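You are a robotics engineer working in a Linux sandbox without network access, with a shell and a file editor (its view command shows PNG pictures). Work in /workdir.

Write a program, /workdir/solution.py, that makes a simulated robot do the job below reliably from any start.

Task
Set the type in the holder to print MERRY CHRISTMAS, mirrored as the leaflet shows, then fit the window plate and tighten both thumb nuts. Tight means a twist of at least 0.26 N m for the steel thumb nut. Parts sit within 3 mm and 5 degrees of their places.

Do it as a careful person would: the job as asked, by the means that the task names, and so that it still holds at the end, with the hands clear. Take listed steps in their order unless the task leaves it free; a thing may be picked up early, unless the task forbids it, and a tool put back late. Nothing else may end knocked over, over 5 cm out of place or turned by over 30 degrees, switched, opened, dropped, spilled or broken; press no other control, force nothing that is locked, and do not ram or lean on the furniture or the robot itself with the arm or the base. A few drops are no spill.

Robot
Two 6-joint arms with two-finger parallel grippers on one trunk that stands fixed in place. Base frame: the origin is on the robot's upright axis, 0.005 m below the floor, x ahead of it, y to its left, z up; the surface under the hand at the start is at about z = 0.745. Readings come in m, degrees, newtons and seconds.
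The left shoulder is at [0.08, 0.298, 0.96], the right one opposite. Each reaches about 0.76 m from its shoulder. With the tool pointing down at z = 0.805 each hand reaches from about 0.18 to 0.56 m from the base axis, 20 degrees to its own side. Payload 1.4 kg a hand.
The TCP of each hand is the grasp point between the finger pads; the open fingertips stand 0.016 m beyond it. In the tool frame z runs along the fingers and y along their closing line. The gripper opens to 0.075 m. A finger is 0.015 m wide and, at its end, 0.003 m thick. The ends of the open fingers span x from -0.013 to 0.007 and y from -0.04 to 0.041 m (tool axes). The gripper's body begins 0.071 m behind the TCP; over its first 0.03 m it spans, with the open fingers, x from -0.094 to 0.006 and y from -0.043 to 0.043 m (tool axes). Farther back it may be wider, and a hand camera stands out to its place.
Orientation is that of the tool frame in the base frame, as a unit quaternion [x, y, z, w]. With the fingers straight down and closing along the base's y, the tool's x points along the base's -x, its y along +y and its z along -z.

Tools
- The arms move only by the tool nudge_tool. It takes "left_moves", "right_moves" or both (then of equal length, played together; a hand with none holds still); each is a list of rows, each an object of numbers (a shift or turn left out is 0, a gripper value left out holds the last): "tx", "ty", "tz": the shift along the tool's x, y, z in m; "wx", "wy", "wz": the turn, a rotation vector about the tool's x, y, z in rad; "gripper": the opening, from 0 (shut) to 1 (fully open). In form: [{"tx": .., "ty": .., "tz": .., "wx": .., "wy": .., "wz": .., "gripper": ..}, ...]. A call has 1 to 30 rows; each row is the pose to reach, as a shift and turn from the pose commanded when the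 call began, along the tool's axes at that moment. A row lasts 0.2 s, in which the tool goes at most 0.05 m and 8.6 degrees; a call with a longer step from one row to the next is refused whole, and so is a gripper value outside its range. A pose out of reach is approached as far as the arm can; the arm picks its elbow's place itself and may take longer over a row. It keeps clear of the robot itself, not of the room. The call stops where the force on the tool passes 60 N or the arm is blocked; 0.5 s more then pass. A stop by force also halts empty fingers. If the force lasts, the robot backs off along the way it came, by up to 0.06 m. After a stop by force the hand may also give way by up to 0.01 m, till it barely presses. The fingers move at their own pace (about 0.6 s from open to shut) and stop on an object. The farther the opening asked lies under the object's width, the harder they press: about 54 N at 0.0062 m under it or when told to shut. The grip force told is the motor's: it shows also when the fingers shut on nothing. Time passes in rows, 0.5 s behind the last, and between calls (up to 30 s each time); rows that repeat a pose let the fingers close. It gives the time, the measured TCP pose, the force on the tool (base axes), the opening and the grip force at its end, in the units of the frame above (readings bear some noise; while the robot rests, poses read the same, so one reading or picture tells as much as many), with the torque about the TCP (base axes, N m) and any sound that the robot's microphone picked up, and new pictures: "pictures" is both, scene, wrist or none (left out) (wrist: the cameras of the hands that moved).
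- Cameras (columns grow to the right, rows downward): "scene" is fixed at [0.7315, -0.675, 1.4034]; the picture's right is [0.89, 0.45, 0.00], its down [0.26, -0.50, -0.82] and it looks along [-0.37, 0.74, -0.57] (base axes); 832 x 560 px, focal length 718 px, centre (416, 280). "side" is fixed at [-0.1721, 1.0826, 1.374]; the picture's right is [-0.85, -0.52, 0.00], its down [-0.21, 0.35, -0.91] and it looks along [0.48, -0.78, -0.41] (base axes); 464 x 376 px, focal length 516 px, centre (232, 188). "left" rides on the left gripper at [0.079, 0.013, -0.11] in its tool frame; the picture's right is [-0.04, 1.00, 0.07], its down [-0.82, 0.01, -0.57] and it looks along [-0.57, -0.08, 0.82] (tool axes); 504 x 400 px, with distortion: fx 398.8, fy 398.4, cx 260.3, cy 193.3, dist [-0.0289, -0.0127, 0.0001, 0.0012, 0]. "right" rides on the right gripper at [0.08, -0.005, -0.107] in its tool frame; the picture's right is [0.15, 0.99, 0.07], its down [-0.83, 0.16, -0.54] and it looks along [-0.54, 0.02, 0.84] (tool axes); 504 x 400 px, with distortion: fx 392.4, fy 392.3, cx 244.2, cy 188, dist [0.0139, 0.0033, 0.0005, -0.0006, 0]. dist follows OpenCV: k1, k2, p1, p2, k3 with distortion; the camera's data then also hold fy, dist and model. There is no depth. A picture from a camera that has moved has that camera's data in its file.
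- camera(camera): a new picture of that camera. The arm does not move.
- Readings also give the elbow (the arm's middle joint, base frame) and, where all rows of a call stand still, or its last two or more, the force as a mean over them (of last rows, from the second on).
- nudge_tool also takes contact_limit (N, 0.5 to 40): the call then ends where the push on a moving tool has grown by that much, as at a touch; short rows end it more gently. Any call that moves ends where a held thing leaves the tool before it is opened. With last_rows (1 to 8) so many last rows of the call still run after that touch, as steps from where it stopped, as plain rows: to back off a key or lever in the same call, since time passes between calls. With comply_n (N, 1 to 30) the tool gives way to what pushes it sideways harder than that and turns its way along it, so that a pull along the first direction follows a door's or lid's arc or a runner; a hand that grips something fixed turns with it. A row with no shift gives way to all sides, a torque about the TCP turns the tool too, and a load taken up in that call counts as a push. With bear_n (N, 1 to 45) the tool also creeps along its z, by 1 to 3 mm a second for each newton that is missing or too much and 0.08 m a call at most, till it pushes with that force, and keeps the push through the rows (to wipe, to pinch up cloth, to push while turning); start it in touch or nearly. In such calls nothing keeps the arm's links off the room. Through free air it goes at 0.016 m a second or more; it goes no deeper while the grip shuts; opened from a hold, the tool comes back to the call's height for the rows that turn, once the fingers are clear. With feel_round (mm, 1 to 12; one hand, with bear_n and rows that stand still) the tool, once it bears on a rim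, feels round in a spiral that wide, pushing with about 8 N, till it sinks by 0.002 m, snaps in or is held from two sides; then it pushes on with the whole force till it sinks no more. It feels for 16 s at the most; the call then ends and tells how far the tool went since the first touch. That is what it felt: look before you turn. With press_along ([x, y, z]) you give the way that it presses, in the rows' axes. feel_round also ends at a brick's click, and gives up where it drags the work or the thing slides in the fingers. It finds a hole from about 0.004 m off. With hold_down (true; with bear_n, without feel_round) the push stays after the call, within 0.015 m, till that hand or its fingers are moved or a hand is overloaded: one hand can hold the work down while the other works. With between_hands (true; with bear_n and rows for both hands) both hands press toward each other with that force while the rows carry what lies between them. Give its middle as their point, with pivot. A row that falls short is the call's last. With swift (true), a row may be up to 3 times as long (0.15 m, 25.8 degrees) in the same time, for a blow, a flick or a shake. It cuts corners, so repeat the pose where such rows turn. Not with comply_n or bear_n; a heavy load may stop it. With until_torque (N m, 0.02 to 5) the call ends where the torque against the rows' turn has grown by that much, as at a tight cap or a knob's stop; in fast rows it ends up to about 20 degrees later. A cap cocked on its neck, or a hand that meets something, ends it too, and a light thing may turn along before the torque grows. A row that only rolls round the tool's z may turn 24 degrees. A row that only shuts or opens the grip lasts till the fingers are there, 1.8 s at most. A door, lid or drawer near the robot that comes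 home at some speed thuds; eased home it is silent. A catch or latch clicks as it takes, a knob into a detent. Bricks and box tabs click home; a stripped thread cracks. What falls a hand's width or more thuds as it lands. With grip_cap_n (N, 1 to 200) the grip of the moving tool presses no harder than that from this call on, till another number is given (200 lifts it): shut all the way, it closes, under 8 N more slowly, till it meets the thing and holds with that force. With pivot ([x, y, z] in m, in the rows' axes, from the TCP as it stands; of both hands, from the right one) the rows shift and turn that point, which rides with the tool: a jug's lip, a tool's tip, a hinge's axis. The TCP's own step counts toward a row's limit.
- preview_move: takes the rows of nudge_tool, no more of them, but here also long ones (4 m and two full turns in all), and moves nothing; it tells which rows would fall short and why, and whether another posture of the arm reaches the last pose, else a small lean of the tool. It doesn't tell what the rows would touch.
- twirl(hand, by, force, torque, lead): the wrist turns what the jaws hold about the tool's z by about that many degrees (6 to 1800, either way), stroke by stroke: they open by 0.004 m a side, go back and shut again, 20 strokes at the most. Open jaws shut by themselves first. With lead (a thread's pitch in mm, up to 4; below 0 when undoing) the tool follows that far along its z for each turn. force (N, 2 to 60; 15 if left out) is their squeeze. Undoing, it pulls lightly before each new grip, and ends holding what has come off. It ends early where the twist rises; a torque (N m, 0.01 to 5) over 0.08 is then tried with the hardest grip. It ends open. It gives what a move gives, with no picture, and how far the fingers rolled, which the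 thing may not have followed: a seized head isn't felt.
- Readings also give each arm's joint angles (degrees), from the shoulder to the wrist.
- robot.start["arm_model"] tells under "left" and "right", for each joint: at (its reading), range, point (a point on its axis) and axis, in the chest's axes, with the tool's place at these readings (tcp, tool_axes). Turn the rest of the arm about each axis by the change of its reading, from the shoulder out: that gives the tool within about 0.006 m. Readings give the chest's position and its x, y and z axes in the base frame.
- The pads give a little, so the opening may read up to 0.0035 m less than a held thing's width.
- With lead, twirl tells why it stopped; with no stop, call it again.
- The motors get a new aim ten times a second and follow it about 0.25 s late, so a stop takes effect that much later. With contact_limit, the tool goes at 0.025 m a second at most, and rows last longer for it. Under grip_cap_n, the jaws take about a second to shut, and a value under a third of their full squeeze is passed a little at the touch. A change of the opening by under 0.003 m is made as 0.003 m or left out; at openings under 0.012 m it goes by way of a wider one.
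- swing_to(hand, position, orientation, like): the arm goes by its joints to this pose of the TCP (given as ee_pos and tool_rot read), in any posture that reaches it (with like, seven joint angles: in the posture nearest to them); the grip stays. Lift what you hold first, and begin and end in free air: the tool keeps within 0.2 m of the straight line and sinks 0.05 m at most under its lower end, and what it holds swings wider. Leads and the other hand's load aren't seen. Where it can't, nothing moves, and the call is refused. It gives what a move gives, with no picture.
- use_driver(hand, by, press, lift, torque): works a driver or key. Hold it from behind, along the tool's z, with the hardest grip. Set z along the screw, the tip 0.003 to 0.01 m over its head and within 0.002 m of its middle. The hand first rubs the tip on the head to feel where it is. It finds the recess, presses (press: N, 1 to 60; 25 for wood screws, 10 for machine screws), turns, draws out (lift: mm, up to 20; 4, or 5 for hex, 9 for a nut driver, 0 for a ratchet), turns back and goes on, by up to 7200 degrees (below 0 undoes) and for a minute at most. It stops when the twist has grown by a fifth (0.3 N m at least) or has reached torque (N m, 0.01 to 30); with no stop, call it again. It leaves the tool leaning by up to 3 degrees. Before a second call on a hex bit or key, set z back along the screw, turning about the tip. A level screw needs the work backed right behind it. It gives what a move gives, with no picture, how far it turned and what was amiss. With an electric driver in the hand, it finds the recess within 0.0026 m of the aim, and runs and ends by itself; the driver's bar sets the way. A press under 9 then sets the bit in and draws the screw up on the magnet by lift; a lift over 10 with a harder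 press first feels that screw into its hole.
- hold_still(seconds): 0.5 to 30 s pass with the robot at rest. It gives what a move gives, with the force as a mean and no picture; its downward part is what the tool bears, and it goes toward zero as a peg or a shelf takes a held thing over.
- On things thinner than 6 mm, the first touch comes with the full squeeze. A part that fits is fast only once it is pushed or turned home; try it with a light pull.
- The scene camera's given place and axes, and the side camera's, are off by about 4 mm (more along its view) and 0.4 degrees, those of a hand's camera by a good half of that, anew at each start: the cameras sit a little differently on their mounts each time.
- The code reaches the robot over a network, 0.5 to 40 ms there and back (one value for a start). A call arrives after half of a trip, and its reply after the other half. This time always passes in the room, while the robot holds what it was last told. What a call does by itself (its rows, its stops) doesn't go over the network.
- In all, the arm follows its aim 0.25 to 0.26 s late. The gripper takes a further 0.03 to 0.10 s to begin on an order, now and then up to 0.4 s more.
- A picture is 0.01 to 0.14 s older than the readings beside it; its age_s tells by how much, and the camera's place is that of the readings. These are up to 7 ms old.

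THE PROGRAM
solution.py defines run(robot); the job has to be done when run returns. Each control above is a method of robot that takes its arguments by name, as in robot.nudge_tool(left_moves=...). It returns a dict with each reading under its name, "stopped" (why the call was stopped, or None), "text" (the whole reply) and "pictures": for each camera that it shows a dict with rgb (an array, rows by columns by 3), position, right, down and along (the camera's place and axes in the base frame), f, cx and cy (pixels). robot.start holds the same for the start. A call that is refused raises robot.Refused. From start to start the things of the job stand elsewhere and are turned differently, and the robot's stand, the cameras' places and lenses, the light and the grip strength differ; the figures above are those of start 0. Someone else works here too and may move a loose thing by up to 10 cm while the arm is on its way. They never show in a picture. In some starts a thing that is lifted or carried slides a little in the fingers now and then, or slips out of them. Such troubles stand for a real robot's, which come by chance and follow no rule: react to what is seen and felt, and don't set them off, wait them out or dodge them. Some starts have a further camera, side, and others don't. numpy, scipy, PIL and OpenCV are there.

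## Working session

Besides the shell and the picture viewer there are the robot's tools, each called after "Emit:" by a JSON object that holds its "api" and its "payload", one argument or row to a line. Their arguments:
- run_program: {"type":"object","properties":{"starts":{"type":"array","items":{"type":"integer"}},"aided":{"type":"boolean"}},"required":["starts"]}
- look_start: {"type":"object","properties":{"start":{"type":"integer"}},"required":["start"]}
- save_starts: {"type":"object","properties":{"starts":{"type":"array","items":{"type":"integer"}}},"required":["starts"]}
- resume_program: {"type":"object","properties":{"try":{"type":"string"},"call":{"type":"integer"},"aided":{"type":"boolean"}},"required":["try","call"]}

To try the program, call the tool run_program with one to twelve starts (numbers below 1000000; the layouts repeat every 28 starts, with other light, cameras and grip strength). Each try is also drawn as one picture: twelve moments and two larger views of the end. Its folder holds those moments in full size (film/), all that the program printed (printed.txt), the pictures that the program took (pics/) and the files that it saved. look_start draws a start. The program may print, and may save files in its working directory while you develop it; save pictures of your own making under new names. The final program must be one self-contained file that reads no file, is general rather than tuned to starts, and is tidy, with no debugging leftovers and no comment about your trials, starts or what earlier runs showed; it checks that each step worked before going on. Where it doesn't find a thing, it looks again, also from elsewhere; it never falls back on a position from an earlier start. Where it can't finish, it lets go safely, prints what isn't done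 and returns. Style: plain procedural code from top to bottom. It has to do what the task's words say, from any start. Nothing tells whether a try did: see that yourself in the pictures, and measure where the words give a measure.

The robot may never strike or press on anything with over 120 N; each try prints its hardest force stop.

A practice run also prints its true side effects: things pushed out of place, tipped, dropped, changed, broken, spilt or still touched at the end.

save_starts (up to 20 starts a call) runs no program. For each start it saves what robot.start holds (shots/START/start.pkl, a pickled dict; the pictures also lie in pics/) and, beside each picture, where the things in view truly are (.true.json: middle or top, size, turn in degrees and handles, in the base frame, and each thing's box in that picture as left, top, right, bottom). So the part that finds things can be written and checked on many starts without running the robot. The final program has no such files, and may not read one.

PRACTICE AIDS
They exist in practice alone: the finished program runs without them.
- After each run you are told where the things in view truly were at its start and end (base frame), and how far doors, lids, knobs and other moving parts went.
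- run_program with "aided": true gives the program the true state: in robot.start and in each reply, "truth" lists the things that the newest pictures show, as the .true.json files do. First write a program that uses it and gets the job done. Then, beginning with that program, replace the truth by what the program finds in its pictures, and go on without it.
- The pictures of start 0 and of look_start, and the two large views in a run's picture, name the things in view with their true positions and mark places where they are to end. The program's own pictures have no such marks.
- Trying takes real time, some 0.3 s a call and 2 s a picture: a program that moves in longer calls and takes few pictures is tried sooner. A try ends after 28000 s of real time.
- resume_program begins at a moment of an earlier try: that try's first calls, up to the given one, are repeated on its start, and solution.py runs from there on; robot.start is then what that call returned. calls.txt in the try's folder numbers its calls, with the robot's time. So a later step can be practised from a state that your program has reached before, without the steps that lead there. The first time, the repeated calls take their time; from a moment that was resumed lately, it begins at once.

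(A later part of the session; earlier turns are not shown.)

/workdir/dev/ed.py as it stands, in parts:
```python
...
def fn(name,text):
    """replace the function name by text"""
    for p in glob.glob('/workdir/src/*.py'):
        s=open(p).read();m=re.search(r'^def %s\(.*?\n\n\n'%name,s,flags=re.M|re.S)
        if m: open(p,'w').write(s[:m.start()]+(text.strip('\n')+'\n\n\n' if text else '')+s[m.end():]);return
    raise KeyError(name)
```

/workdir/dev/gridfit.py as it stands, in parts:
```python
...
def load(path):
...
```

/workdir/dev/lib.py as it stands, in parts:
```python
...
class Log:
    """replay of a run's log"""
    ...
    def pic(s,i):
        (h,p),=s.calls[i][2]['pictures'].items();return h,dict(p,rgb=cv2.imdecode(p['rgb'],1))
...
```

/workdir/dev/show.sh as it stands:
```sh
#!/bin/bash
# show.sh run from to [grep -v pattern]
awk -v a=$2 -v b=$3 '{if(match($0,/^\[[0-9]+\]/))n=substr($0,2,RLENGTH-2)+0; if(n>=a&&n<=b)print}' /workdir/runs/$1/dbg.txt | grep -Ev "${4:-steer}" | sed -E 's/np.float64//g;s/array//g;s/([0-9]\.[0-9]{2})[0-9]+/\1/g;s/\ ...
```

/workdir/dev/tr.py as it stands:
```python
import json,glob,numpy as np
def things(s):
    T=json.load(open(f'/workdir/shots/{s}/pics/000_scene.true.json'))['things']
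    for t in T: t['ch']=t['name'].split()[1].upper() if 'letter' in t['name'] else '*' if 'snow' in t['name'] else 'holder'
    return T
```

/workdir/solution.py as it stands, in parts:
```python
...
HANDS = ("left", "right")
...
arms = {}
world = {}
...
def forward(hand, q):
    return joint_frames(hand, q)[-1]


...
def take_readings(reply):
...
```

View /workdir/runs/016_start4/film.png

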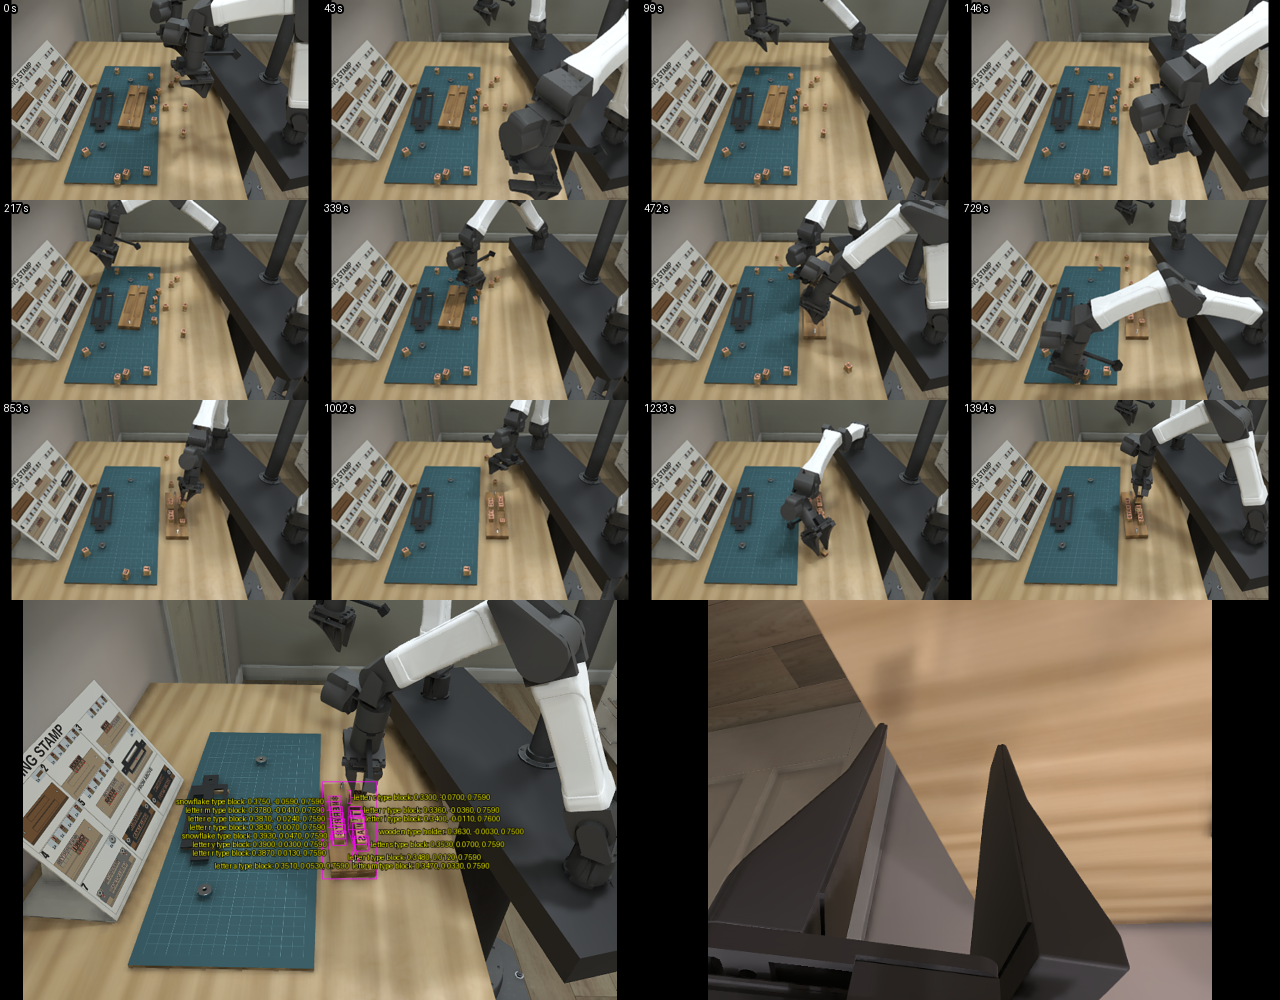

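```bash
cd /workdir; dev/show.sh 016_start4 140 900 'steer|confirm|gripped|MARK|standing|  down|  stood|hover' | tail -130
```

```text
[289] dipped [4.28 2.19 6.33 8.11 -0.14 -0.04]
[291] slid [-1.32 -0.33 6.14 9.51 -0.1 -0.17]
[294] SEATED (0, 6) [-0.94 0.58 -0.39 -0.46 -0.1 -0.36]
[297] TAKE block * [319.71 279.88 754.78] left 0.16 to [367.21 -52.79 755.04] lean 19.8
[307] held 0.45 [0.84 0.19 0.14 0.12 -0.05 0.52]
[310] held 0.53 [-0.42 -0.03 0.41 -0.1 -0.11 -0.44]
[316] dipped [-3.09 2.9 6.55 8.82 -0.22 0.]
[318] slid [0.67 0.09 6.37 9.15 0.34 -0.03]
[321] SEATED (0, 0) [1.08 0.21 -0.37 -0.77 0.02 0.3]
[324] TAKE block M [561.83 -352.47 761.64] right 0.07 to [369.71 -40.14 754.67] lean 20
[333] held 0.59 [0.29 0.51 -0.25 -0.04 0.74 -0.25]
[335] held 0.56 [0.03 -0.04 -0.35 0.05 -0.76 -0.11]
[341] dipped [-2.58 1.96 6.1 9.28 0.64 -0.07]
[343] slid [0.87 -0.64 5.65 8.76 -0.04 -0.02]
[346] SEATED (0, 1) [0.63 0.1 0.31 -0.67 0.26 0.48]
[349] TAKE block S [405.02 -271.12 762.27] right 0.29 to [351.98 77.19 754.1] lean 19.9
[357] held 0.70 [-0.48 -0.02 -0.81 0.19 -0.61 0.34]
[360] held 0.67 [-0.5 0.08 1.2 -0.26 0.64 -0.23]
[367] dipped [2.97 2.21 6.58 9.27 -0.13 0.]
[368] slid [-1.62 -1.08 6.71 8.29 0.96 0.15]
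[371] SEATED (1, 8) [-1.19 0.13 -0.45 -0.21 -0.62 -0.2]
[374] TAKE block Y [281.53 -233.28 755.07] right 0.42 to [383.86 32.87 754.98] lean 20.1
[382] held 0.71 [-0.01 -1.01 0.1 -0.44 -0.33 -0.43]
[384] held 0.65 [0.26 -0.06 -0.61 -0.02 -0.54 -0.15]
[393] dipped [4.18 1.66 5.47 8.25 -0.13 -0.01]
[395] slid [-0.91 -0.58 6.38 9.06 0.23 0.07]
[398] SEATED (0, 5) [-3.28 0.52 0.12 -0.36 0.2 0.18]
[401] TAKE block R [380.09 -420.82 752.48] right 0.06 to [379.17 14.9 754.89] lean 19.9
[411] held 0.60 [-0.22 -0.46 0.67 0.23 0.69 -0.15]
[414] held 0.63 [0.23 -0.14 -1.19 0.27 -1.38 -0.14]
[421] dipped [3.78 2.3 5.68 7.92 -0.55 0.01]
[423] slid [-1.31 -0.37 6.71 8.98 -0.46 0.01]
[426] SEATED (0, 4) [-3.75 0.53 0.44 -0.25 0.66 0.3]
[429] TAKE block C [616.5 264.23 761.64] left 2.54 to [316.33 -61.58 754.73] lean 20.1
[440] held 0.56 [1.44 1.36 2.66 -1.23 0.93 -0.61]
[442] held 0.50 [-0.04 0.01 0.02 0.09 -0.01 0.49]
[449] dipped [-3.14 1.9 5.36 8.15 -0.02 -0.]
[451] slid [0.89 -0.27 5.74 8.92 0.61 0.09]
[454] SEATED (1, 0) [1.06 -0.17 -0.76 -0.57 0.03 0.13]
[457] TAKE block H [302.06 -340.27 753.52] right 0.09 to [320.58 -46.8 755.06] lean 19.9
[468] held 0.65 [-0.1 0.34 -0.24 -0.56 0.01 -0.12]
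[471] held 0.64 [1.55 0.01 2.16 -0.06 1.01 -0.95]
[477] dipped [-3.21 2.41 6.82 8.71 -0.34 0.04]
[479] slid [-0.84 -0.55 6.94 8.44 -0.99 0.14]
[482] SEATED (1, 1) [-2.08 -0.01 -0.06 -0.1 0.28 0.57]
[485] TAKE block R [440.18 -360.51 761.27] right 0.08 to [322.52 -27.18 754.72] lean 20.1
[494] held 0.68 [-0.92 0.4 0.16 -0.35 0.55 -0.19]
[497] held 0.63 [0.22 -0.21 -0.57 0.28 -0.39 0.08]
[502] dipped [-3.03 2.54 6.34 8.39 -0.08 -0.12]
[504] slid [0.23 0.26 6.49 8.43 -1.02 0.08]
[507] SEATED (1, 2) [-1.77 0.22 0.71 -0.48 0.65 0.48]
[510] TAKE block I [441.05 -481.63 751.98] right 0.03 to [326.08 -9.49 754.38] lean 18.9
[518] held 0.65 [0.89 0.5 -0.64 0.34 -0.12 -0.25]
[520] held 0.69 [0.17 0.17 2.48 -0.6 -2.16 0.22]
[529] dipped [-2.18 2.02 6.91 7.94 -0.15 0.03]
[531] slid [-1.29 0.49 6.94 8.51 -0.79 0.27]
[534] SEATED (1, 3) [1.79 -0.33 1.71 -0.64 0.26 0.31]
[537] TAKE block E [592.81 252.77 755.3] left 0.69 to [440. -160. 748.] lean 35
[548] held 0.50 [1. -0.63 -1.79 0.09 5.76 -0.23]
[553] TAKE block E [443.19 -164.08 762.81] right 0.12 to [368.94 -17.29 753.74] lean 19.5
[563] held 0.68 [1.58 0.02 -0.4 -0.31 -0.24 0.1]
[565] held 0.65 [0.05 -0.18 -0.3 0.36 -0.57 0.43]
[571] dipped [-2.8 2.15 5.77 8.8 -0.77 0.11]
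[573] slid [-0.98 -0.41 6.62 9.07 0.26 -0.03]
[576] SEATED (0, 2) [-0.7 -0.75 0.33 -0.13 0.39 0.42]
[579] TAKE block R [321.29 -195.68 754.25] right 0.24 to [300. -200. 740.] lean 0.05
[587] held 0.67 [-0.22 -0.52 -0.25 0.18 -0.04 0.4]
[592] TAKE block R [297.98 -201.46 753.81] right 0.06 to [372.19 -4.89 755.34] lean 20.2
[596] SAID nudge_tool {'right hand out of reach, approached as far as the arm can': "row 2 (row 2: the arm would meet the robot's body; short by 0.00 m and 1.0 degrees)"}
[598] SAID nudge_tool {'right hand out of reach, approached as far as the arm can': "row 3 (row 3: the arm would meet the robot's body; short by 0.00 m and 0.0 degrees)"}
[600] SAID nudge_tool {'right hand out of reach, approached as far as the arm can': "row 2 (row 2: the arm would meet the robot's body; short by 0.00 m and 1.0 degrees)"}
[610] again [298.57 -202.25 760.] ('block', 'R', (0.68), ([0.3 , -0.2 , 0.75]))
[610] TAKE block R [296.44 -202.43 753.97] right 0.07 to [372.19 -4.89 755.34] lean 19.7
[615] SAID nudge_tool {'right hand out of reach, approached as far as the arm can': "row 2 (row 2: the arm would meet the robot's body; short by 0.00 m and 1.0 degrees)"}
[617] SAID nudge_tool {'right hand out of reach, approached as far as the arm can': "row 5 (row 5: the arm would meet the robot's body; short by 0.00 m and 1.0 degrees)"}
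[622] held 0.63 [-0.18 0.3 0.08 0.39 0. -0.21]
[624] held 0.66 [-0.03 0.15 -0.46 -0.68 -0.7 -0.63]
[632] dipped [-0.54 2.88 5.95 8.38 -0.67 -0.02]
[634] slid [-0.86 -0.57 5.79 8.57 -1.15 0.08]
[637] SEATED (0, 3) [-2.69 -1.03 -0.17 -0.47 0.55 0.44]
[640] TAKE block A [713.05 137.22 762.01] left 2.18 to [300. -200. 740.] lean 56
[651] held 0.36 [7.59 1.56 -2.29 0.37 6.41 0.45]
[656] TAKE block A [305.28 -206.21 756.48] right 0.02 to [343.43 55.17 755.51] lean 20.1
[667] held 0.63 [0.5 -0.29 -0.17 0.6 -0.02 -0.03]
[669] held 0.64 [-0.02 -0.07 -0.27 0.2 -0.61 -0.17]
[677] dipped [3.7 2.12 4.62 8.27 -0.53 0.02]
[679] slid [-1.82 -0.02 5.63 9.48 -0.22 -0.06]
[682] SEATED (1, 7) [-2.46 0.62 0.35 -0.17 -0.23 0.07]
[685] TAKE block M [280.09 -440.22 752.54] right 0.07 to [342.02 36.75 754.68] lean 19.6
[695] held 0.56 [-1.68 0.31 -0.08 -0.39 -2.58 0.74]
[698] held 0.55 [1.23 -0.05 -0.59 -0.32 1.45 -1.27]
[705] dipped [2.24 2.96 5.89 8.53 0.17 0.01]
[707] slid [-0.94 -0.2 6.35 9.25 0.1 -0.13]
[710] SEATED (1, 6) [-0.2 0.18 0.27 -0.26 -0.45 -0.16]
[713] TAKE block T [521.82 254.05 762.01] left 0.41 to [336.86 19.62 754.39] lean 20.1
[724] held 0.65 [2.15 -1.02 -1.08 -0.02 0.7 0.23]
[727] held 0.58 [0.61 -0.25 -1.37 0.73 -0.81 0.57]
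[733] dipped [2.79 2.6 6.61 9.46 -0.09 0.08]
[735] slid [-0.68 -0.97 5.51 8.76 0.7 -0.1]
[738] SEATED (1, 5) [-0.52 -4.7 -1.23 -1.09 -0.28 -0.28]
[741] TAKE block None [682.14 -279.22 748.41] right 1.34 to [387.03 187.83 748.6] lean 50
[752] held 0.56 [-2.18 0.03 2.94 -0.09 0.98 0.09]
[757] TAKE block None [374.9 199.35 744.7] left 1.09 to [320. 200. 740.] lean 50
[768] held 0.54 [1.25 -0.33 -2.35 -0. -0.33 -0.12]
[781] again [323.19 196.7 760.] ('block', 'S', (0.71), ([0.32, 0.2 , 0.75]))
[781] TAKE block S [322.55 197.3 754.11] left 0.43 to [335.18 -4.66 763.67] lean 19.6
[791] held 0.67 [-0.03 -0.62 0.07 -0.54 0.27 -0.19]
[794] held 0.58 [0.21 -0.11 -0.77 0.28 -0.62 -0.45]
[805] dipped [4.42 9.8 18.13 9.74 -0.23 0.07]
[807] slid [4.82 9.53 18.26 10.27 -0.83 0.28]
[810] SEATED (1, 4) [6.91 8.13 16.26 1.18 -1.53 0.07]
[813] held 0.61 [-1.69 -1.05 -0.66 2.25 -1.71 -0.81]
[825] dipped [4.29 7.32 19.01 9.03 -0.14 -0.03]
[827] slid [4.24 7.5 19.21 9.79 -1.04 0.32]
[830] SEATED (1, 4) [5.54 6.94 17.22 1.03 -1.42 0.22]
[833] held 0.61 [-0.18 -0.12 -0.57 0.51 -1.06 0.07]
[846] dipped [-1.81 9.86 14.8 9.54 0.37 0.44]
[848] slid [-1.3 9.23 15.12 10.48 -0.67 0.62]
[851] SEATED (1, 4) [0.57 10.15 14.72 1.99 0.14 0.1]
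[852] Traceback (most recent call last):
 File "solution.py", line 1751, in run
 try: _run(_Rec(robot))
 ~~~~^^^^^^^^^^^^^
 File "solution.py", line 1719, in run
 set_type()
 ~~~~~~~~^^
 File "solution.py", line 1706, in set_type
 raise Unfinished("a block did not go in")
<run_path>.Unfinished: a block did not go in
```

```bash
cd /workdir && dev/show.sh 016_start4 713 812 'steer|standing|gripped' ; ls runs/016_start4/pics | tail -32 | tr '\n' ' '; cat > dev/pics.py <<'EOF'
"""pics.py run out cols scale call..."""
from lib import *
L=Log(sys.argv[1]);cols,sc=int(sys.argv[3]),float(sys.argv[4]);ims=[]
ids=[]
for a in sys.argv[5:]:
    if '-' in a: lo,hi=map(int,a.split('-'));ids+=[i for i in range(lo,min(hi+1,len(L.calls))) if L.calls[i][0]=='camera']
    else: ids.append(max(i for i in range(int(a)+1) if L.calls[i][0]=='camera'))
for i in ids:
    h,p=L.pic(i);im=cv2.resize(cv2.convertScaleAbs(p['rgb'][...,::-1],alpha=1.25),None,fx=sc,fy=sc,interpolation=cv2.INTER_AREA if sc<1 else cv2.INTER_CUBIC);cv2.putText(im,f'{i} {h}',(3,14),0,0.5,(0,255,255),1);ims.append(im)
H=max(i.shape[0] for i in ims);W=max(i.shape[1] for i in ims);M=np.zeros(((len(ims)+cols-1)//cols*H,cols*W,3),np.uint8)
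for k,i in enumerate(ims): M[k//cols*H:k//cols*H+i.shape[0],k%cols*W:k%cols*W+i.shape[1]]=i
cv2.imwrite(sys.argv[2],M,[cv2.IMWRITE_JPEG_QUALITY,92])
EOF
cd dev; python pics.py 016_start4 /tmp/m.jpg 3 0.9 724-741 792-811
```

```text
[713] confirm block 0.72 [0.78 -1.01 -0.48 -1.17 -0.3 -0.89]
[713] MARK set
[713] TAKE block T [521.82 254.05 762.01] left 0.41 to [336.86 19.62 754.39] lean 20.1
[717] confirm block 0.64 [-1.22 3.21 -0.73 -0.07 0.56 0.08]
[724] held 0.65 [2.15 -1.02 -1.08 -0.02 0.7 0.23]
[727] held 0.58 [0.61 -0.25 -1.37 0.73 -0.81 0.57]
[727] confirm holder 0.38 [2.29 -1.08 1.02 -0.43 -0.44 -0.13]
[730] confirm holder 0.35 [-1.08 -5.92 8.79 0.07 -0.35 -0.4]
[730] hover [-2.73 5.47 3.14 8.87 -0.29 0.77]
[733] dipped [2.79 2.6 6.61 9.46 -0.09 0.08]
[735] slid [-0.68 -0.97 5.51 8.76 0.7 -0.1]
[736] down [-1.39 -0.61 2.28 8.75 0.97 -0.06]
[737] stood [-0.52 -4.7 -1.23 -1.09 -0.28 -0.28]
[738] confirm holder 0.22 [-1.45 0.88 2.94 0.32 -0.3 -1.82]
[738] SEATED (1, 5) [-0.52 -4.7 -1.23 -1.09 -0.28 -0.28]
[741] confirm block 0.42 [2.71 3.75 -3.35 0.14 1.24 6.77]
[741] MARK set
[741] TAKE block None [682.14 -279.22 748.41] right 1.34 to [387.03 187.83 748.6] lean 50
[745] confirm block 0.49 [-0.18 -1.03 -0.65 0.87 -1.22 0.33]
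[752] held 0.56 [-2.18 0.03 2.94 -0.09 0.98 0.09]
[757] confirm block 0.50 [-4.81 -0.48 -3.94 -0.14 0.53 1.36]
[757] MARK shunted
[757] TAKE block None [374.9 199.35 744.7] left 1.09 to [320. 200. 740.] lean 50
[761] confirm block 0.56 [4.43 0.34 3.89 1.79 0.85 0.25]
[768] held 0.54 [1.25 -0.33 -2.35 -0. -0.33 -0.12]
[774] confirm block 0.60 [2.94 -3.74 -1.51 -1.77 0.99 -0.51]
[781] again [323.19 196.7 760.] ('block', 'S', (0.71), ([0.32, 0.2 , 0.75]))
[781] MARK shunted
[781] TAKE block S [322.55 197.3 754.11] left 0.43 to [335.18 -4.66 763.67] lean 19.6
[784] confirm block 0.65 [0.69 0.58 0.75 -0.17 0.3 -0.6]
[791] held 0.67 [-0.03 -0.62 0.07 -0.54 0.27 -0.19]
[794] held 0.58 [0.21 -0.11 -0.77 0.28 -0.62 -0.45]
[794] confirm holder 0.37 [0.85 1.32 2.77 0.82 -0.64 0.59]
[798] confirm holder 0.36 [-0.19 2.12 -1.16 0.21 -0.15 -0.22]
[798] hover [4.96 5.65 21.53 9.35 -0.58 0.25]
[805] dipped [4.42 9.8 18.13 9.74 -0.23 0.07]
[807] slid [4.82 9.53 18.26 10.27 -0.83 0.28]
[808] down [5.11 9.62 18.08 9.9 -0.54 0.22]
[809] stood [6.91 8.13 16.26 1.18 -1.53 0.07]
[810] confirm holder 0.30 [0.19 -4.32 -0.43 -0.12 -0.02 -0.62]
[810] SEATED (1, 4) [6.91 8.13 16.26 1.18 -1.53 0.07]
826_left.json 826_left.png 832_left.json 832_left.png 834_left.json 834_left.png 837_left.json 837_left.png 839_left.json 839_left.png 842_left.json 842_left.png 850_left.json 850_left.png 853_left.json 853_left.png 857_left.json 857_left.png 869_left.json 869_left.png 872_left.json 872_left.png 877_left.json 877_left.png 889_left.json 889_left.png 892_left.json 892_left.png 899_left.json 899_left.png 911_left.json 911_left.png 
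```

View /tmp/m.jpg

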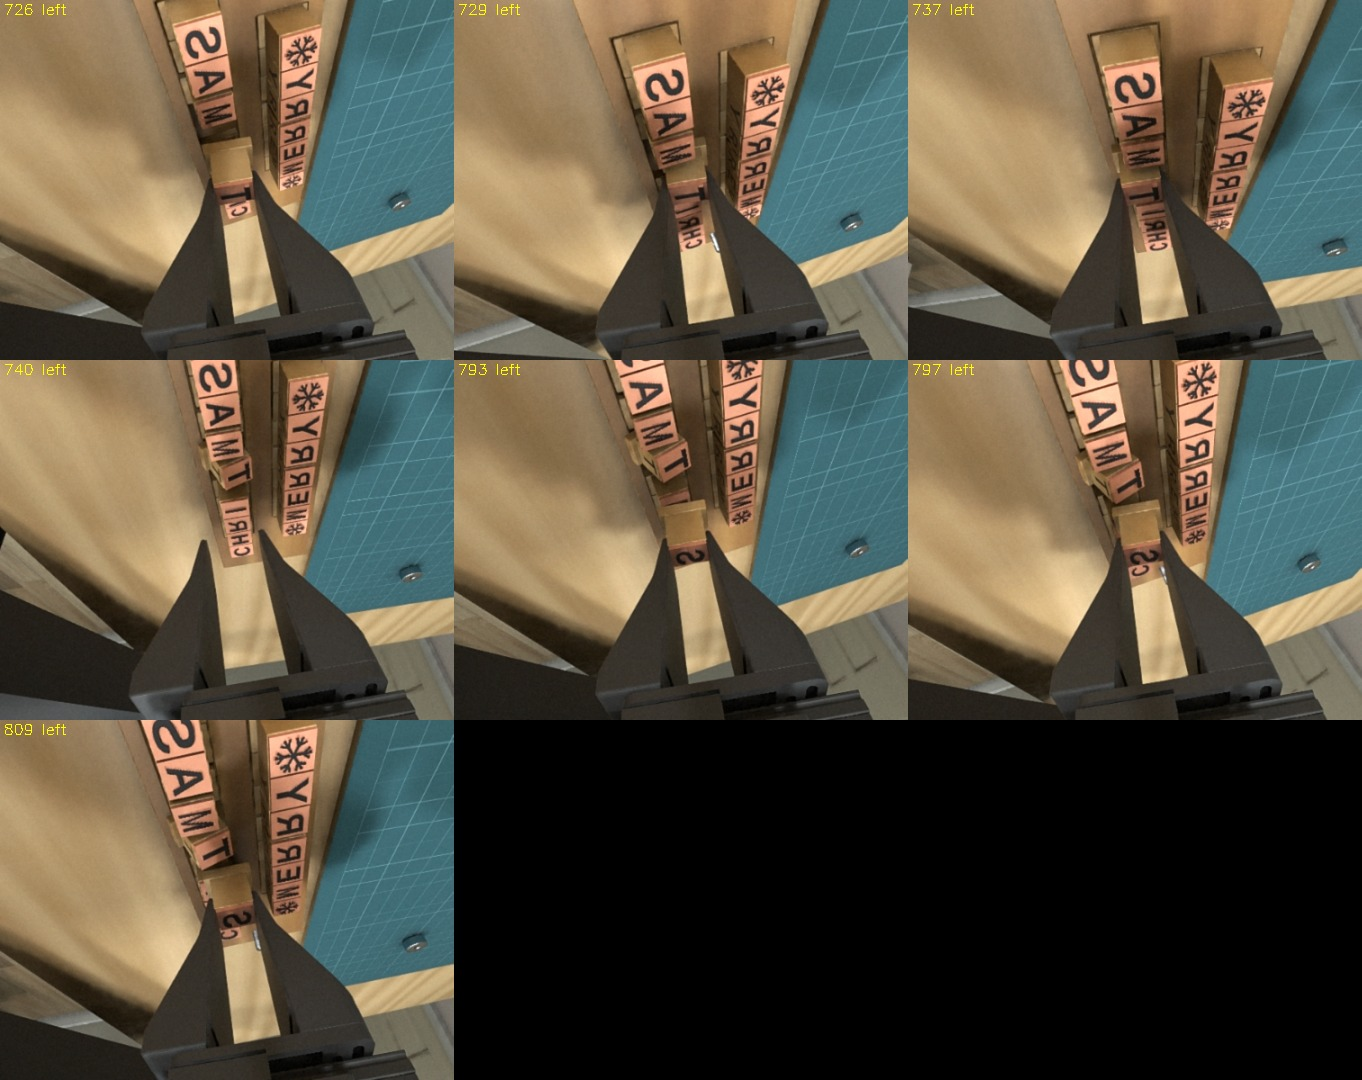

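```bash
cd /workdir && for r in 016_start7 016_start21; do echo $r; dev/show.sh $r 140 900 'steer|gripped|MARK|standing|  down|  stood|hover|dipped|slid|confirm block|held 0.[4-9]|confirm holder 0.[5-9]|File|\^|try:' | cut -c1-120 | tail -62; done
```

```text
016_start7
[358] SEATED (0, 6) [-0.3 0.05 -0.21 -0.29 0.01 -0.11]
[361] TAKE block C [403.31 -365.82 761.7] right 0.15 to [317.56 -65.91 753.89] lean 20.1
[381] SEATED (1, 0) [0.51 0.37 0.41 0.13 0.37 0.35]
[384] TAKE block H [428.47 -280.39 759.9] right 0.10 to [317.19 -48.99 753.93] lean 19.2
[405] SEATED (1, 1) [-1.84 -0.3 -0.85 -0.28 0.47 0.61]
[408] TAKE block R [338.24 -501.35 752.88] right 0.09 to [317.59 -33.29 753.89] lean 18.8
[431] SEATED (1, 2) [-0.01 0.76 0.91 -0.15 0.17 0.31]
[434] TAKE block I [433.23 -455.22 753.67] right 0.14 to [316.73 -15.81 753.82] lean 19.9
[457] SEATED (1, 3) [-0.62 -0.14 0.44 -0.19 0.25 0.5]
[460] TAKE block Y [288.17 -360.67 753.39] right 0.16 to [357.09 34.26 754.61] lean 19.8
[471] confirm holder 0.48 [2.17 -1.85 -0.28 -0.11 0.63 -0.4]
[474] confirm holder 0.44 [-1.72 0.01 0.36 0.07 -0.16 0.19]
[481] confirm holder 0.43 [-0.57 0. 0.14 -0.18 -0.23 0.3]
[481] SEATED (0, 5) [-2.58 -0.15 -0.72 -0.38 0.47 0.08]
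[484] TAKE block R [359.45 361.4 753.7] left 0.13 to [356.77 15.63 754.53] lean 18.9
[496] confirm holder 0.49 [-0.85 -0.12 -0.9 0.1 0.09 -0.36]
[499] confirm holder 0.41 [0.38 -0.98 0.56 -0.07 -0.19 -0.07]
[510] confirm holder 0.37 [-0.53 0.03 0.23 -0.29 -0.26 0.16]
[510] SEATED (0, 4) [-0.91 -0.07 -0.89 -0.39 0.24 -0.24]
[513] TAKE block * [282.13 402.21 753.5] left 0.21 to [355.1 -52.77 754.4] lean 20
[524] confirm holder 0.47 [0.68 2.46 -0.72 -0.15 0.41 0.24]
[527] confirm holder 0.43 [-0.47 3.33 0.07 -0.11 0.24 -0.3]
[534] confirm holder 0.29 [0.18 -6.14 1.22 0.41 -0.65 -0.61]
[534] SEATED (0, 0) [2.17 -0.42 -1. -0.04 -0.03 -0.18]
[537] TAKE block M [440.23 382.62 752.68] left 0.08 to [355.41 -30.23 753.7] lean 19.3
[550] confirm holder 0.46 [-0.1 -0.01 0.47 -0.32 -0.14 -0.31]
[556] confirm holder 0.30 [-1.8 -0.01 -0.51 -0.08 -0.35 -0.05]
[556] SEATED (0, 1) [3.06 -1.73 -0.77 -0.25 -0.03 -0.39]
[559] TAKE block E [528.65 -281.35 761.36] right 0.33 to [320. -340. 740.] lean 0.03
[576] TAKE block E [315.67 -338.68 752.21] right 0.14 to [355.97 -17.14 753.9] lean 21
[589] confirm holder 0.40 [-0.88 1.16 0.46 0.08 -0.3 0.1]
[598] confirm holder 0.33 [-0.94 0.01 -0.41 -0.01 -0.37 0.15]
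[598] SEATED (0, 2) [-1.12 0.45 0.05 -0.46 0.5 0.26]
[601] TAKE block R [391.26 271.16 752.89] left 0.16 to [356.06 -0.48 753.88] lean 19.9
[618] confirm holder 0.49 [-0.83 0.72 0.16 -0.42 -0.33 -0.13]
[625] confirm holder 0.35 [-0.41 0.01 0.17 -0.01 -0.08 0.26]
[625] SEATED (0, 3) [1.23 -0.22 -0.49 0.01 -0.09 -0.63]
[628] TAKE block A [510.25 171.95 761.51] left 0.48 to [320. 260. 740.] lean 0.13
[644] TAKE block A [318.47 259.04 753.67] left 0.13 to [315.21 51.01 753.97] lean 18.9
[655] confirm holder 0.44 [0.66 -0.82 0.01 0.23 0.26 -0.13]
[660] confirm holder 0.27 [1.75 1.41 8.01 -0.11 -0.69 1.17]
[668] confirm holder 0.37 [-0.49 -0.97 -0.51 -0.01 -0.07 0.01]
[668] SEATED (1, 7) [0.48 -0.21 0.36 -0.37 -0.31 -0.4]
[671] TAKE block M [309.42 -233.59 753.4] right 0.36 to [315.28 32.48 753.71] lean 20
[684] confirm holder 0.47 [2.09 1.45 -0.2 0.06 0.41 -0.39]
[687] confirm holder 0.43 [-0.67 -2.28 0.18 0.48 -0.53 0.53]
[694] confirm holder 0.44 [-0.74 0.77 0.02 0.21 0.08 0.12]
[694] SEATED (1, 6) [-2.84 0.61 0.37 -0.07 0.08 0.14]
[697] TAKE block T [439.13 202.73 762.09] left 0.13 to [315.71 15.6 753.9] lean 19.8
[709] confirm holder 0.36 [-0.67 0.17 -0.51 -0.38 -0.07 0.25]
[712] confirm holder 0.36 [1.64 -2.06 8.88 -0.31 -0.59 0.74]
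[719] confirm holder 0.25 [-1.49 -0.08 4.71 0.03 -0.39 1.15]
[719] SEATED (1, 5) [-1.3 -2.52 -3.47 -0.55 0.06 -0.34]
[722] TAKE block S [638.79 -358.82 760.9] right 0.63 to [400. -500. 740.] lean 30
[737] TAKE block S [397.77 -498.9 752.32] right 0.12 to [316.66 -3.51 761.81] lean 20.2
[748] confirm holder 0.40 [0.25 1.28 -7.87 0.33 0.49 -1.38]
[754] confirm holder 0.46 [-1.61 -0.19 -0.97 0.1 -0.38 0.35]
[766] confirm holder 0.48 [0.81 1.47 0.57 0.01 -0.11 -0.]
[766] SEATED (1, 4) [-3.82 -1.17 4.52 -0.32 1.13 0.62]
[775] confirm holder 0.42 [1.32 -0.47 6.87 0.34 -1.77 -0.13]
[786] confirm holder 0.34 [-0.22 0.04 0.26 -0.07 -1.11 0.06]
[786] SEATED (1, 4) [1.77 -2.14 -5.23 -1.39 -0.27 0.43]
016_start21
[289] SEATED (0, 6) [-1.07 -0.22 -0.77 -0.47 -0.11 -0.]
[292] TAKE block * [331.25 226.06 754.1] left 0.19 to [401.92 -45.93 754.56] lean 20
[307] confirm holder 0.48 [-1.06 -1.35 0.05 -0.06 -0.02 -0.1]
[314] confirm holder 0.48 [-0.44 -0.54 0.13 0.04 -0.39 -0.25]
[314] SEATED (0, 0) [0.94 -0.21 -0.82 -0.7 0.1 -0.08]
[317] TAKE block M [481.25 -167.69 754.49] right 0.41 to [397.75 -33.38 754.15] lean 20.1
[333] confirm holder 0.49 [-0.05 -0.34 0.05 0.2 -0.2 0.12]
[339] SEATED (0, 1) [0.98 0.42 0.47 0.01 0.09 0.15]
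[342] TAKE block E [471.15 203.24 762.] left 0.38 to [320. 200. 740.] lean 0.09
[359] TAKE block E [319.54 200.77 753.46] right 0.32 to [394.71 -13.25 753.71] lean 19.4
[383] SEATED (0, 2) [0.97 0.09 -0.44 -0.52 0.26 0.17]
[386] TAKE block Y [728.26 -225.62 761.14] right 0.93 to [420. 200. 748.] lean 56
[400] TAKE block Y [422.08 203.54 763.05] left 0.07 to [383.26 37.92 753.92] lean 20
[420] confirm holder 0.48 [-1.88 -1.53 0.17 0.24 -0.79 -0.39]
[420] SEATED (0, 5) [-0.63 -0.01 -0.72 -1.27 -0.34 -0.08]
[423] TAKE block R [379.35 -278.51 752.88] right 0.15 to [386.76 17.38 753.96] lean 19.3
[447] SEATED (0, 4) [1.01 -0.06 -0.93 -0.2 0. -0.1]
[450] TAKE block R [419.55 -361. 754.7] right 0.16 to [390.85 4.22 754.37] lean 19.6
[471] confirm holder 0.49 [0.19 -2.19 -0.34 0.07 0.04 -0.06]
[471] SEATED (0, 3) [-2.67 0.06 -0.88 -0.08 -0.05 0.44]
[474] TAKE block C [552.18 243.82 761.74] left 0.39 to [320. 200. 740.] lean 0.19
[488] TAKE block C [320.17 200.02 752.3] right 0.36 to [365.06 -75.01 753.8] lean 19.2
[500] confirm holder 0.42 [-1.51 4.4 -1.15 0.51 -0.04 0.17]
[503] confirm holder 0.49 [1.23 -1.62 0.84 -0.36 0.49 -0.43]
[511] confirm holder 0.39 [0.26 -0.23 -0.55 -0.27 0.06 -0.03]
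[511] SEATED (1, 0) [0.38 0.14 0.51 -0.06 0.35 0.14]
[514] TAKE block S [649.91 -204.08 762.16] right 0.69 to [420. -460. 740.] lean 35
[528] TAKE block S [420.03 -461.1 754.18] right 0.17 to [336.77 62.65 752.81] lean 19.6
[539] confirm holder 0.49 [0.06 0.75 -1.82 0.69 0.5 -0.51]
[542] confirm holder 0.38 [-0.43 0.85 2.1 -0.55 -0.04 0.39]
[550] confirm holder 0.36 [-1.44 0.35 0.15 0.06 -0.06 0.36]
[550] SEATED (1, 8) [-0.53 0.17 -0.13 -0.59 -0.34 -0.16]
[553] TAKE block A [543.45 -330.38 761.9] right 0.90 to [338.21 47.61 753.66] lean 19.8
[565] confirm holder 0.44 [1.37 -0.93 -2.05 0.35 0.51 -0.72]
[568] confirm holder 0.42 [-0.17 0.4 1.25 -0.55 -0.08 0.11]
[574] confirm holder 0.38 [-1.18 0.21 0.41 0.24 -0.18 0.52]
[574] SEATED (1, 7) [-0.53 0.03 0.52 -0.47 -0.25 -0.42]
[577] TAKE block M [547.2 154.92 761.76] left 0.45 to [320. 200. 740.] lean 10
[594] TAKE block M [319.98 199.78 752.97] right 0.19 to [341.8 30.47 753.38] lean 20.4
[606] confirm holder 0.41 [0.75 1.04 -1.9 0.19 0.42 -0.52]
[609] confirm holder 0.39 [1.81 -5.08 2.59 0.1 -0.79 -0.48]
[617] confirm holder 0.37 [-1.32 0.65 -0.16 0.11 0.05 1.25]
[617] SEATED (1, 6) [-3.56 0.46 0.56 -0.59 0.33 -0.91]
[620] TAKE block T [321.39 -198.75 751.18] right 0.15 to [346.54 10.15 753.81] lean 20.7
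[628] held 0.32 [2.81 -2.61 -1.97 -0.65 2.8 1.59]
[630] confirm holder 0.37 [0.36 -1.15 0.03 0.2 0.4 0.11]
[633] confirm holder 0.41 [-0.28 3.11 -0.09 -0.5 -0.08 -0.44]
[645] confirm holder 0.40 [-1.57 0.78 -0.3 0.24 -0.29 0.5]
[645] SEATED (1, 5) [4.66 1.62 4.67 -1.06 -0.73 -1.33]
[648] confirm holder 0.38 [1.65 -2.29 -0.59 0.12 0.21 -1.11]
[651] confirm holder 0.38 [-1.19 1.81 0.13 -0.15 -0.02 0.81]
[663] confirm holder 0.37 [-0.05 1.34 -0.06 -0.46 -0.01 -0.1]
[663] SEATED (1, 5) [0.3 2.92 19.69 -0.38 1.52 -0.46]
[666] confirm holder 0.43 [1.4 1.08 -0.06 -0.03 0.02 -0.52]
[671] confirm holder 0.39 [-0.72 -0.66 -0.48 0.48 0.16 0.52]
[683] confirm holder 0.39 [-0.03 1.02 0.54 -0.35 -0.86 0.09]
[683] SEATED (1, 5) [-4.28 2.8 20. -0.58 1.64 -0.17]
[684] Traceback (most recent call last):
 set_type()
 raise Unfinished("a block did not go in")
<run_path>.Unfinished: a block did not go in
```

```bash
cd /workdir/dev && python pics.py 016_start7 /tmp/m.jpg 4 0.7 708-790 && python pics.py 016_start21 /tmp/m2.jpg 4 0.7 617-650; python -c "
import cv2,numpy as np
a=cv2.imread('/tmp/m.jpg');b=cv2.imread('/tmp/m2.jpg');cv2.imwrite('/tmp/m.jpg',np.vstack([a,b]))"; grep -n "TAKE block T" -B8 -A12 ../runs/016_start21/dbg.txt | grep -v steer | cut -c1-150 | head -30
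```

```text
103-[174] TAKE block R [331.48  -1.96 753.69] right 0.0248 to [ 380. -280.  740.] lean 0.0409
104-[176]   confirm block 0.533 [ 0.19 -1.05  0.66 -0.97  0.46 -0.25]
106-[179]   gripped 17.8 18.5
107-[181]   held 0.549 [-0.44  1.31  1.45 -0.39  0.22  0.49]
108-[186]   confirm block 0.662 [-0.81  1.57 -0.81  0.35  0.66  1.21]
109-[186] MARK shunted
110-[186] IN WAY ['T', None] [0.37 0.   0.76]
111:[186] TAKE block T [ 408.95 -122.49  753.38] right 0.213 to [ 320. -200.  740.] lean 0.0802
112-[188]   confirm block 0.396 [ 1.56  0.41 -2.49  1.13 -0.29 -0.59]
115-[192]   gripped 16.1 16.7
116-[194]   held 0.219 [ -4.27  -0.24 -10.51  -0.4   -8.77  -0.26]
117-[199]   confirm block 0.448 [ 1.54  1.41 -2.52  0.63 -0.64  3.01]
118-[199] MARK shunted
119-[199] IN WAY [None] [0.37 0.   0.76]
120-[199] TAKE block None [386.62  23.68 750.39] right 0.825 to [ 420. -360.  740.] lean 56
121-[201]   confirm block 0.642 [ 2.14 -0.4   0.84  0.42 -0.7  -0.22]
123-[204]   gripped 16.1 16.7
--
506-[615]   down [-2.91 -0.64  2.46  8.03 -0.77  0.3 ]
507-[616]   stood [-4.01 -1.55  0.49 -0.63  0.44  0.34]
508-[617]   confirm holder 0.371 [-1.32  0.65 -0.16  0.11  0.05  1.25]
509-[617]   SEATED (1, 6) [-3.56  0.46  0.56 -0.59  0.33 -0.91]
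510-[620]   confirm block 0.611 [ 0.27 -0.04  0.38 -0.88 -0.2  -1.24]
511-[620] MARK set
512:[620] TAKE block T [ 321.39 -198.75  751.18] right 0.155 to [346.54  10.15 753.81] lean 20.7
513-[622]   confirm block 0.371 [-2.85  2.75 -1.97  2.73  0.36 -6.39]
516-[626]   gripped 28 18.5
517-[628]   held 0.323 [ 2.81 -2.61 -1.97 -0.65  2.8   1.59]
518-[630]   held 0.41 [ 3.29 -0.56 -3.42  1.    1.89 -0.52]
519-[630]   confirm holder 0.375 [ 0.36 -1.15  0.03  0.2   0.4   0.11]
```

View /tmp/m.jpg

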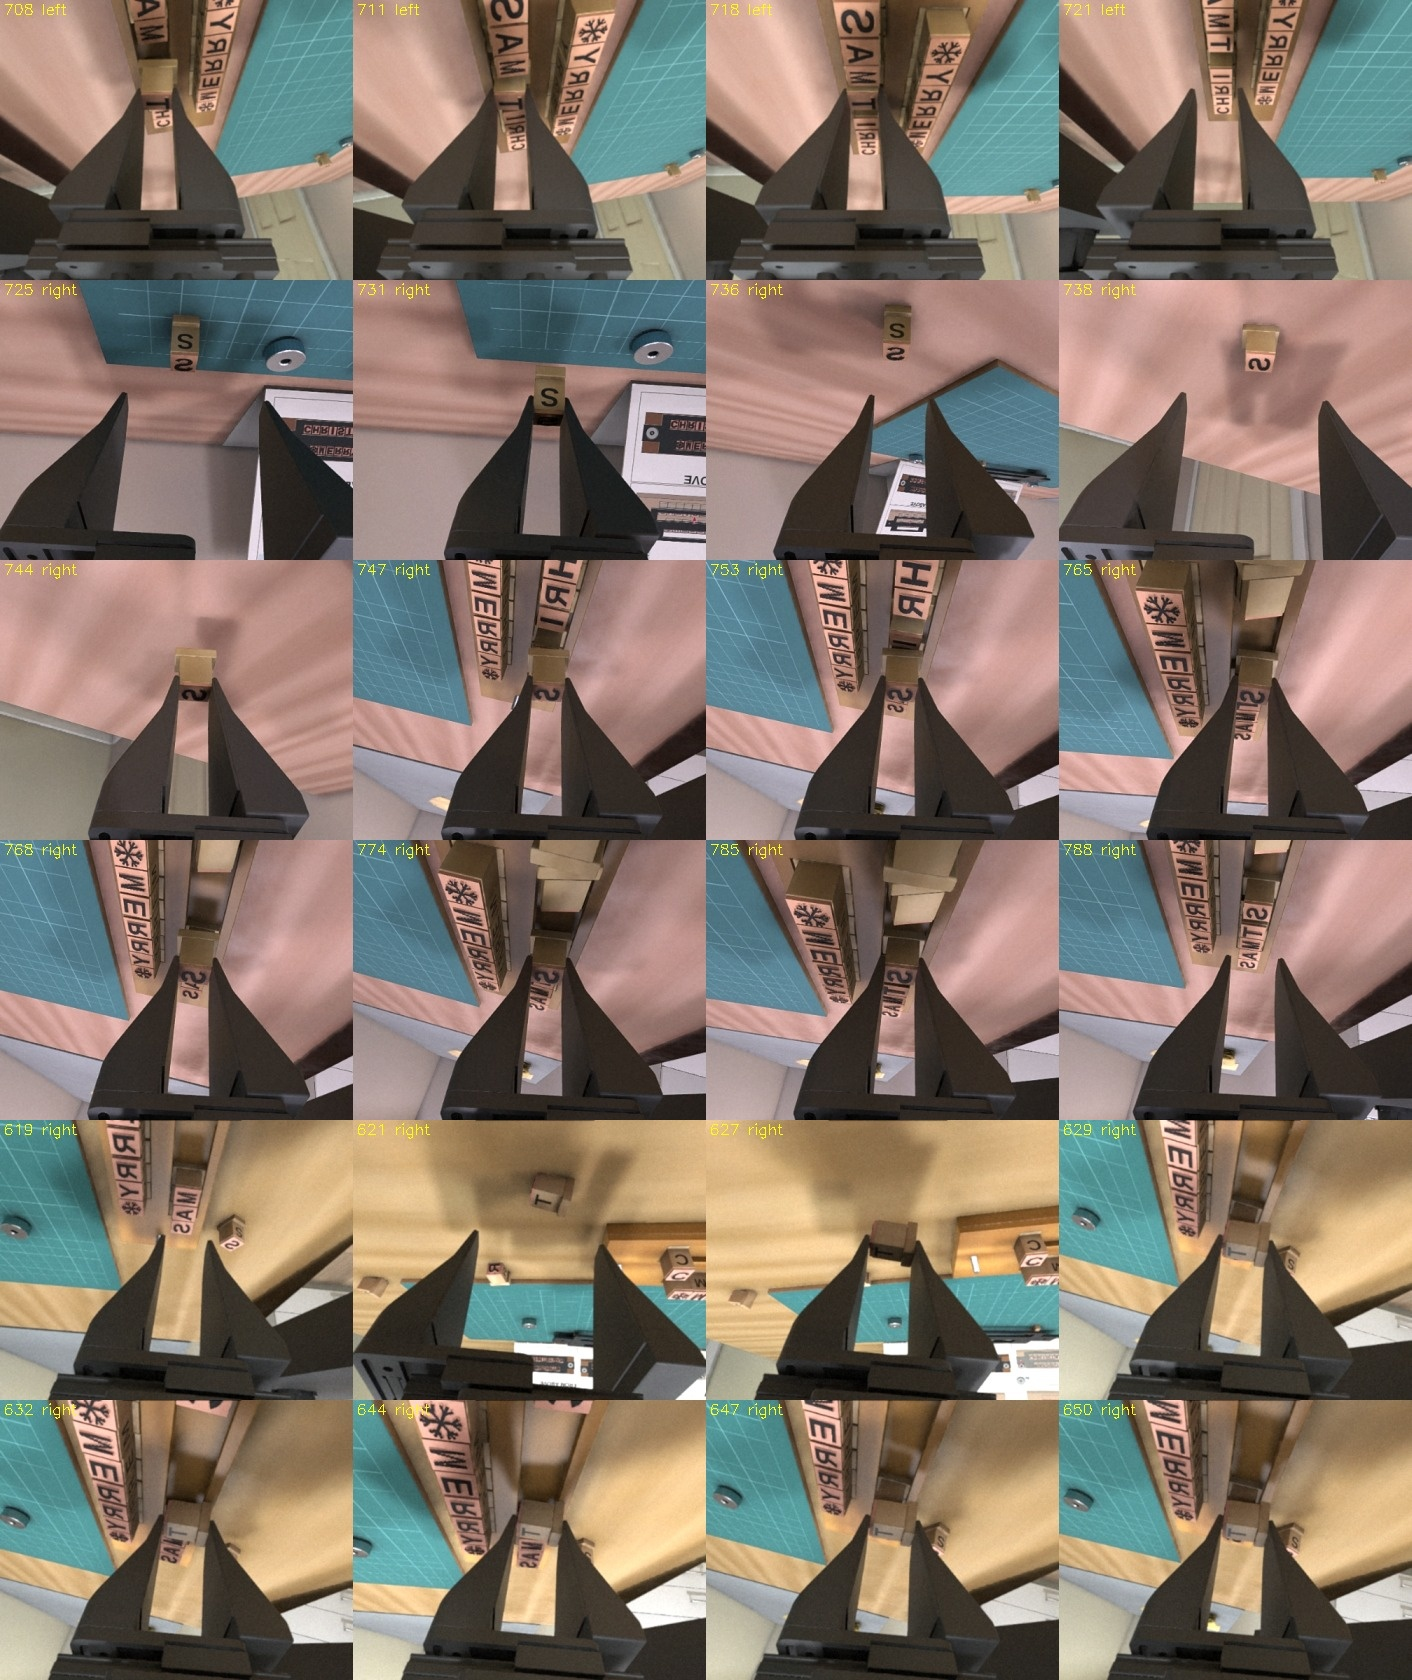

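```bash
cd /workdir && cat > dev/build.py <<'EOF'
"""build.py [final] [extra.py] [state=RUN:CALL ...]"""
import sys,glob,re,pickle,base64,zlib
s=''.join(open(f).read() for f in sorted(glob.glob('/workdir/src/*.py')))
if 'final' in sys.argv:
    s=re.sub(r'^ *(dbg|mark)\(.*\n','',s,flags=re.M).rstrip()+'\n'
else:
    S={}
    for a in sys.argv[1:]:
        if a.startswith('state='):
            r,c=a[6:].split(':');S[a[6:]]=base64.b64encode(zlib.compress(pickle.load(open(f'/workdir/runs/{r}/log.pkl','rb'))[2][int(c)]))
        else: s+=open(a).read()
    if S: s+=f'''
def restore(robot):
    import pickle,base64,zlib
    S={{k:pickle.loads(zlib.decompress(base64.b64decode(v))) for k,v in {S!r}.items()}}
    r=robot.hold_still(seconds=0.5)
    k=min(S,key=lambda k:sum(norm(forward(h,S[k][0][h]['q'])[:3,3]-r[h+'_ee_pos']) for h in HANDS))
    a,w=S[k];arms.update(a);world.update(w);world['robot']=robot;take_readings(r);return k
'''
    s+=open('/workdir/dev/logwrap.py').read()
compile(s,'solution.py','exec');open('/workdir/solution.py','w').write(s);print(len(s.splitlines()),'lines')
EOF
grep -h "MARK near" runs/016_start{4,7,21}/dbg.txt; sed -n 262,268p runs/016_start4/calls.txt | cut -c1-150; tail -3 runs/016_start4/calls.txt | cut -c1-150; dev/show.sh 016_start4 225 270 'steer|standing' | tail -22; python - <<'EOF'
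import cv2
im=cv2.imread('/workdir/start0/pics/000_side.png');print(im.shape)
EOF
```

```text
[271] MARK near
[303] MARK near
[267] MARK near
262 463.7 s nudge_tool
263 465.2 s nudge_tool
264 466.5 s nudge_tool
265 468.5 s nudge_tool
266 469.8 s nudge_tool
267 471.7 s nudge_tool
268 475.8 s nudge_tool
850 1391.2 s nudge_tool
851 1391.2 s camera
852 1393.6 s nudge_tool
[227] confirm block 0.54 [-0.33 -0.12 0.72 0.01 0.17 0.24]
[227] MARK shunted
[227] IN WAY [] [0.36 0. 0.76]
[229] confirm holder 0.70 [0.69 2.19 -0.75 0. -0.07 -0.02]
[234] gripped 5.4 12
[236] confirm holder 0.68 [1.39 1.11 -1.14 -0.53 -0.81 -0.12]
[239] gripped 5.1 12
(376, 464, 3)
```

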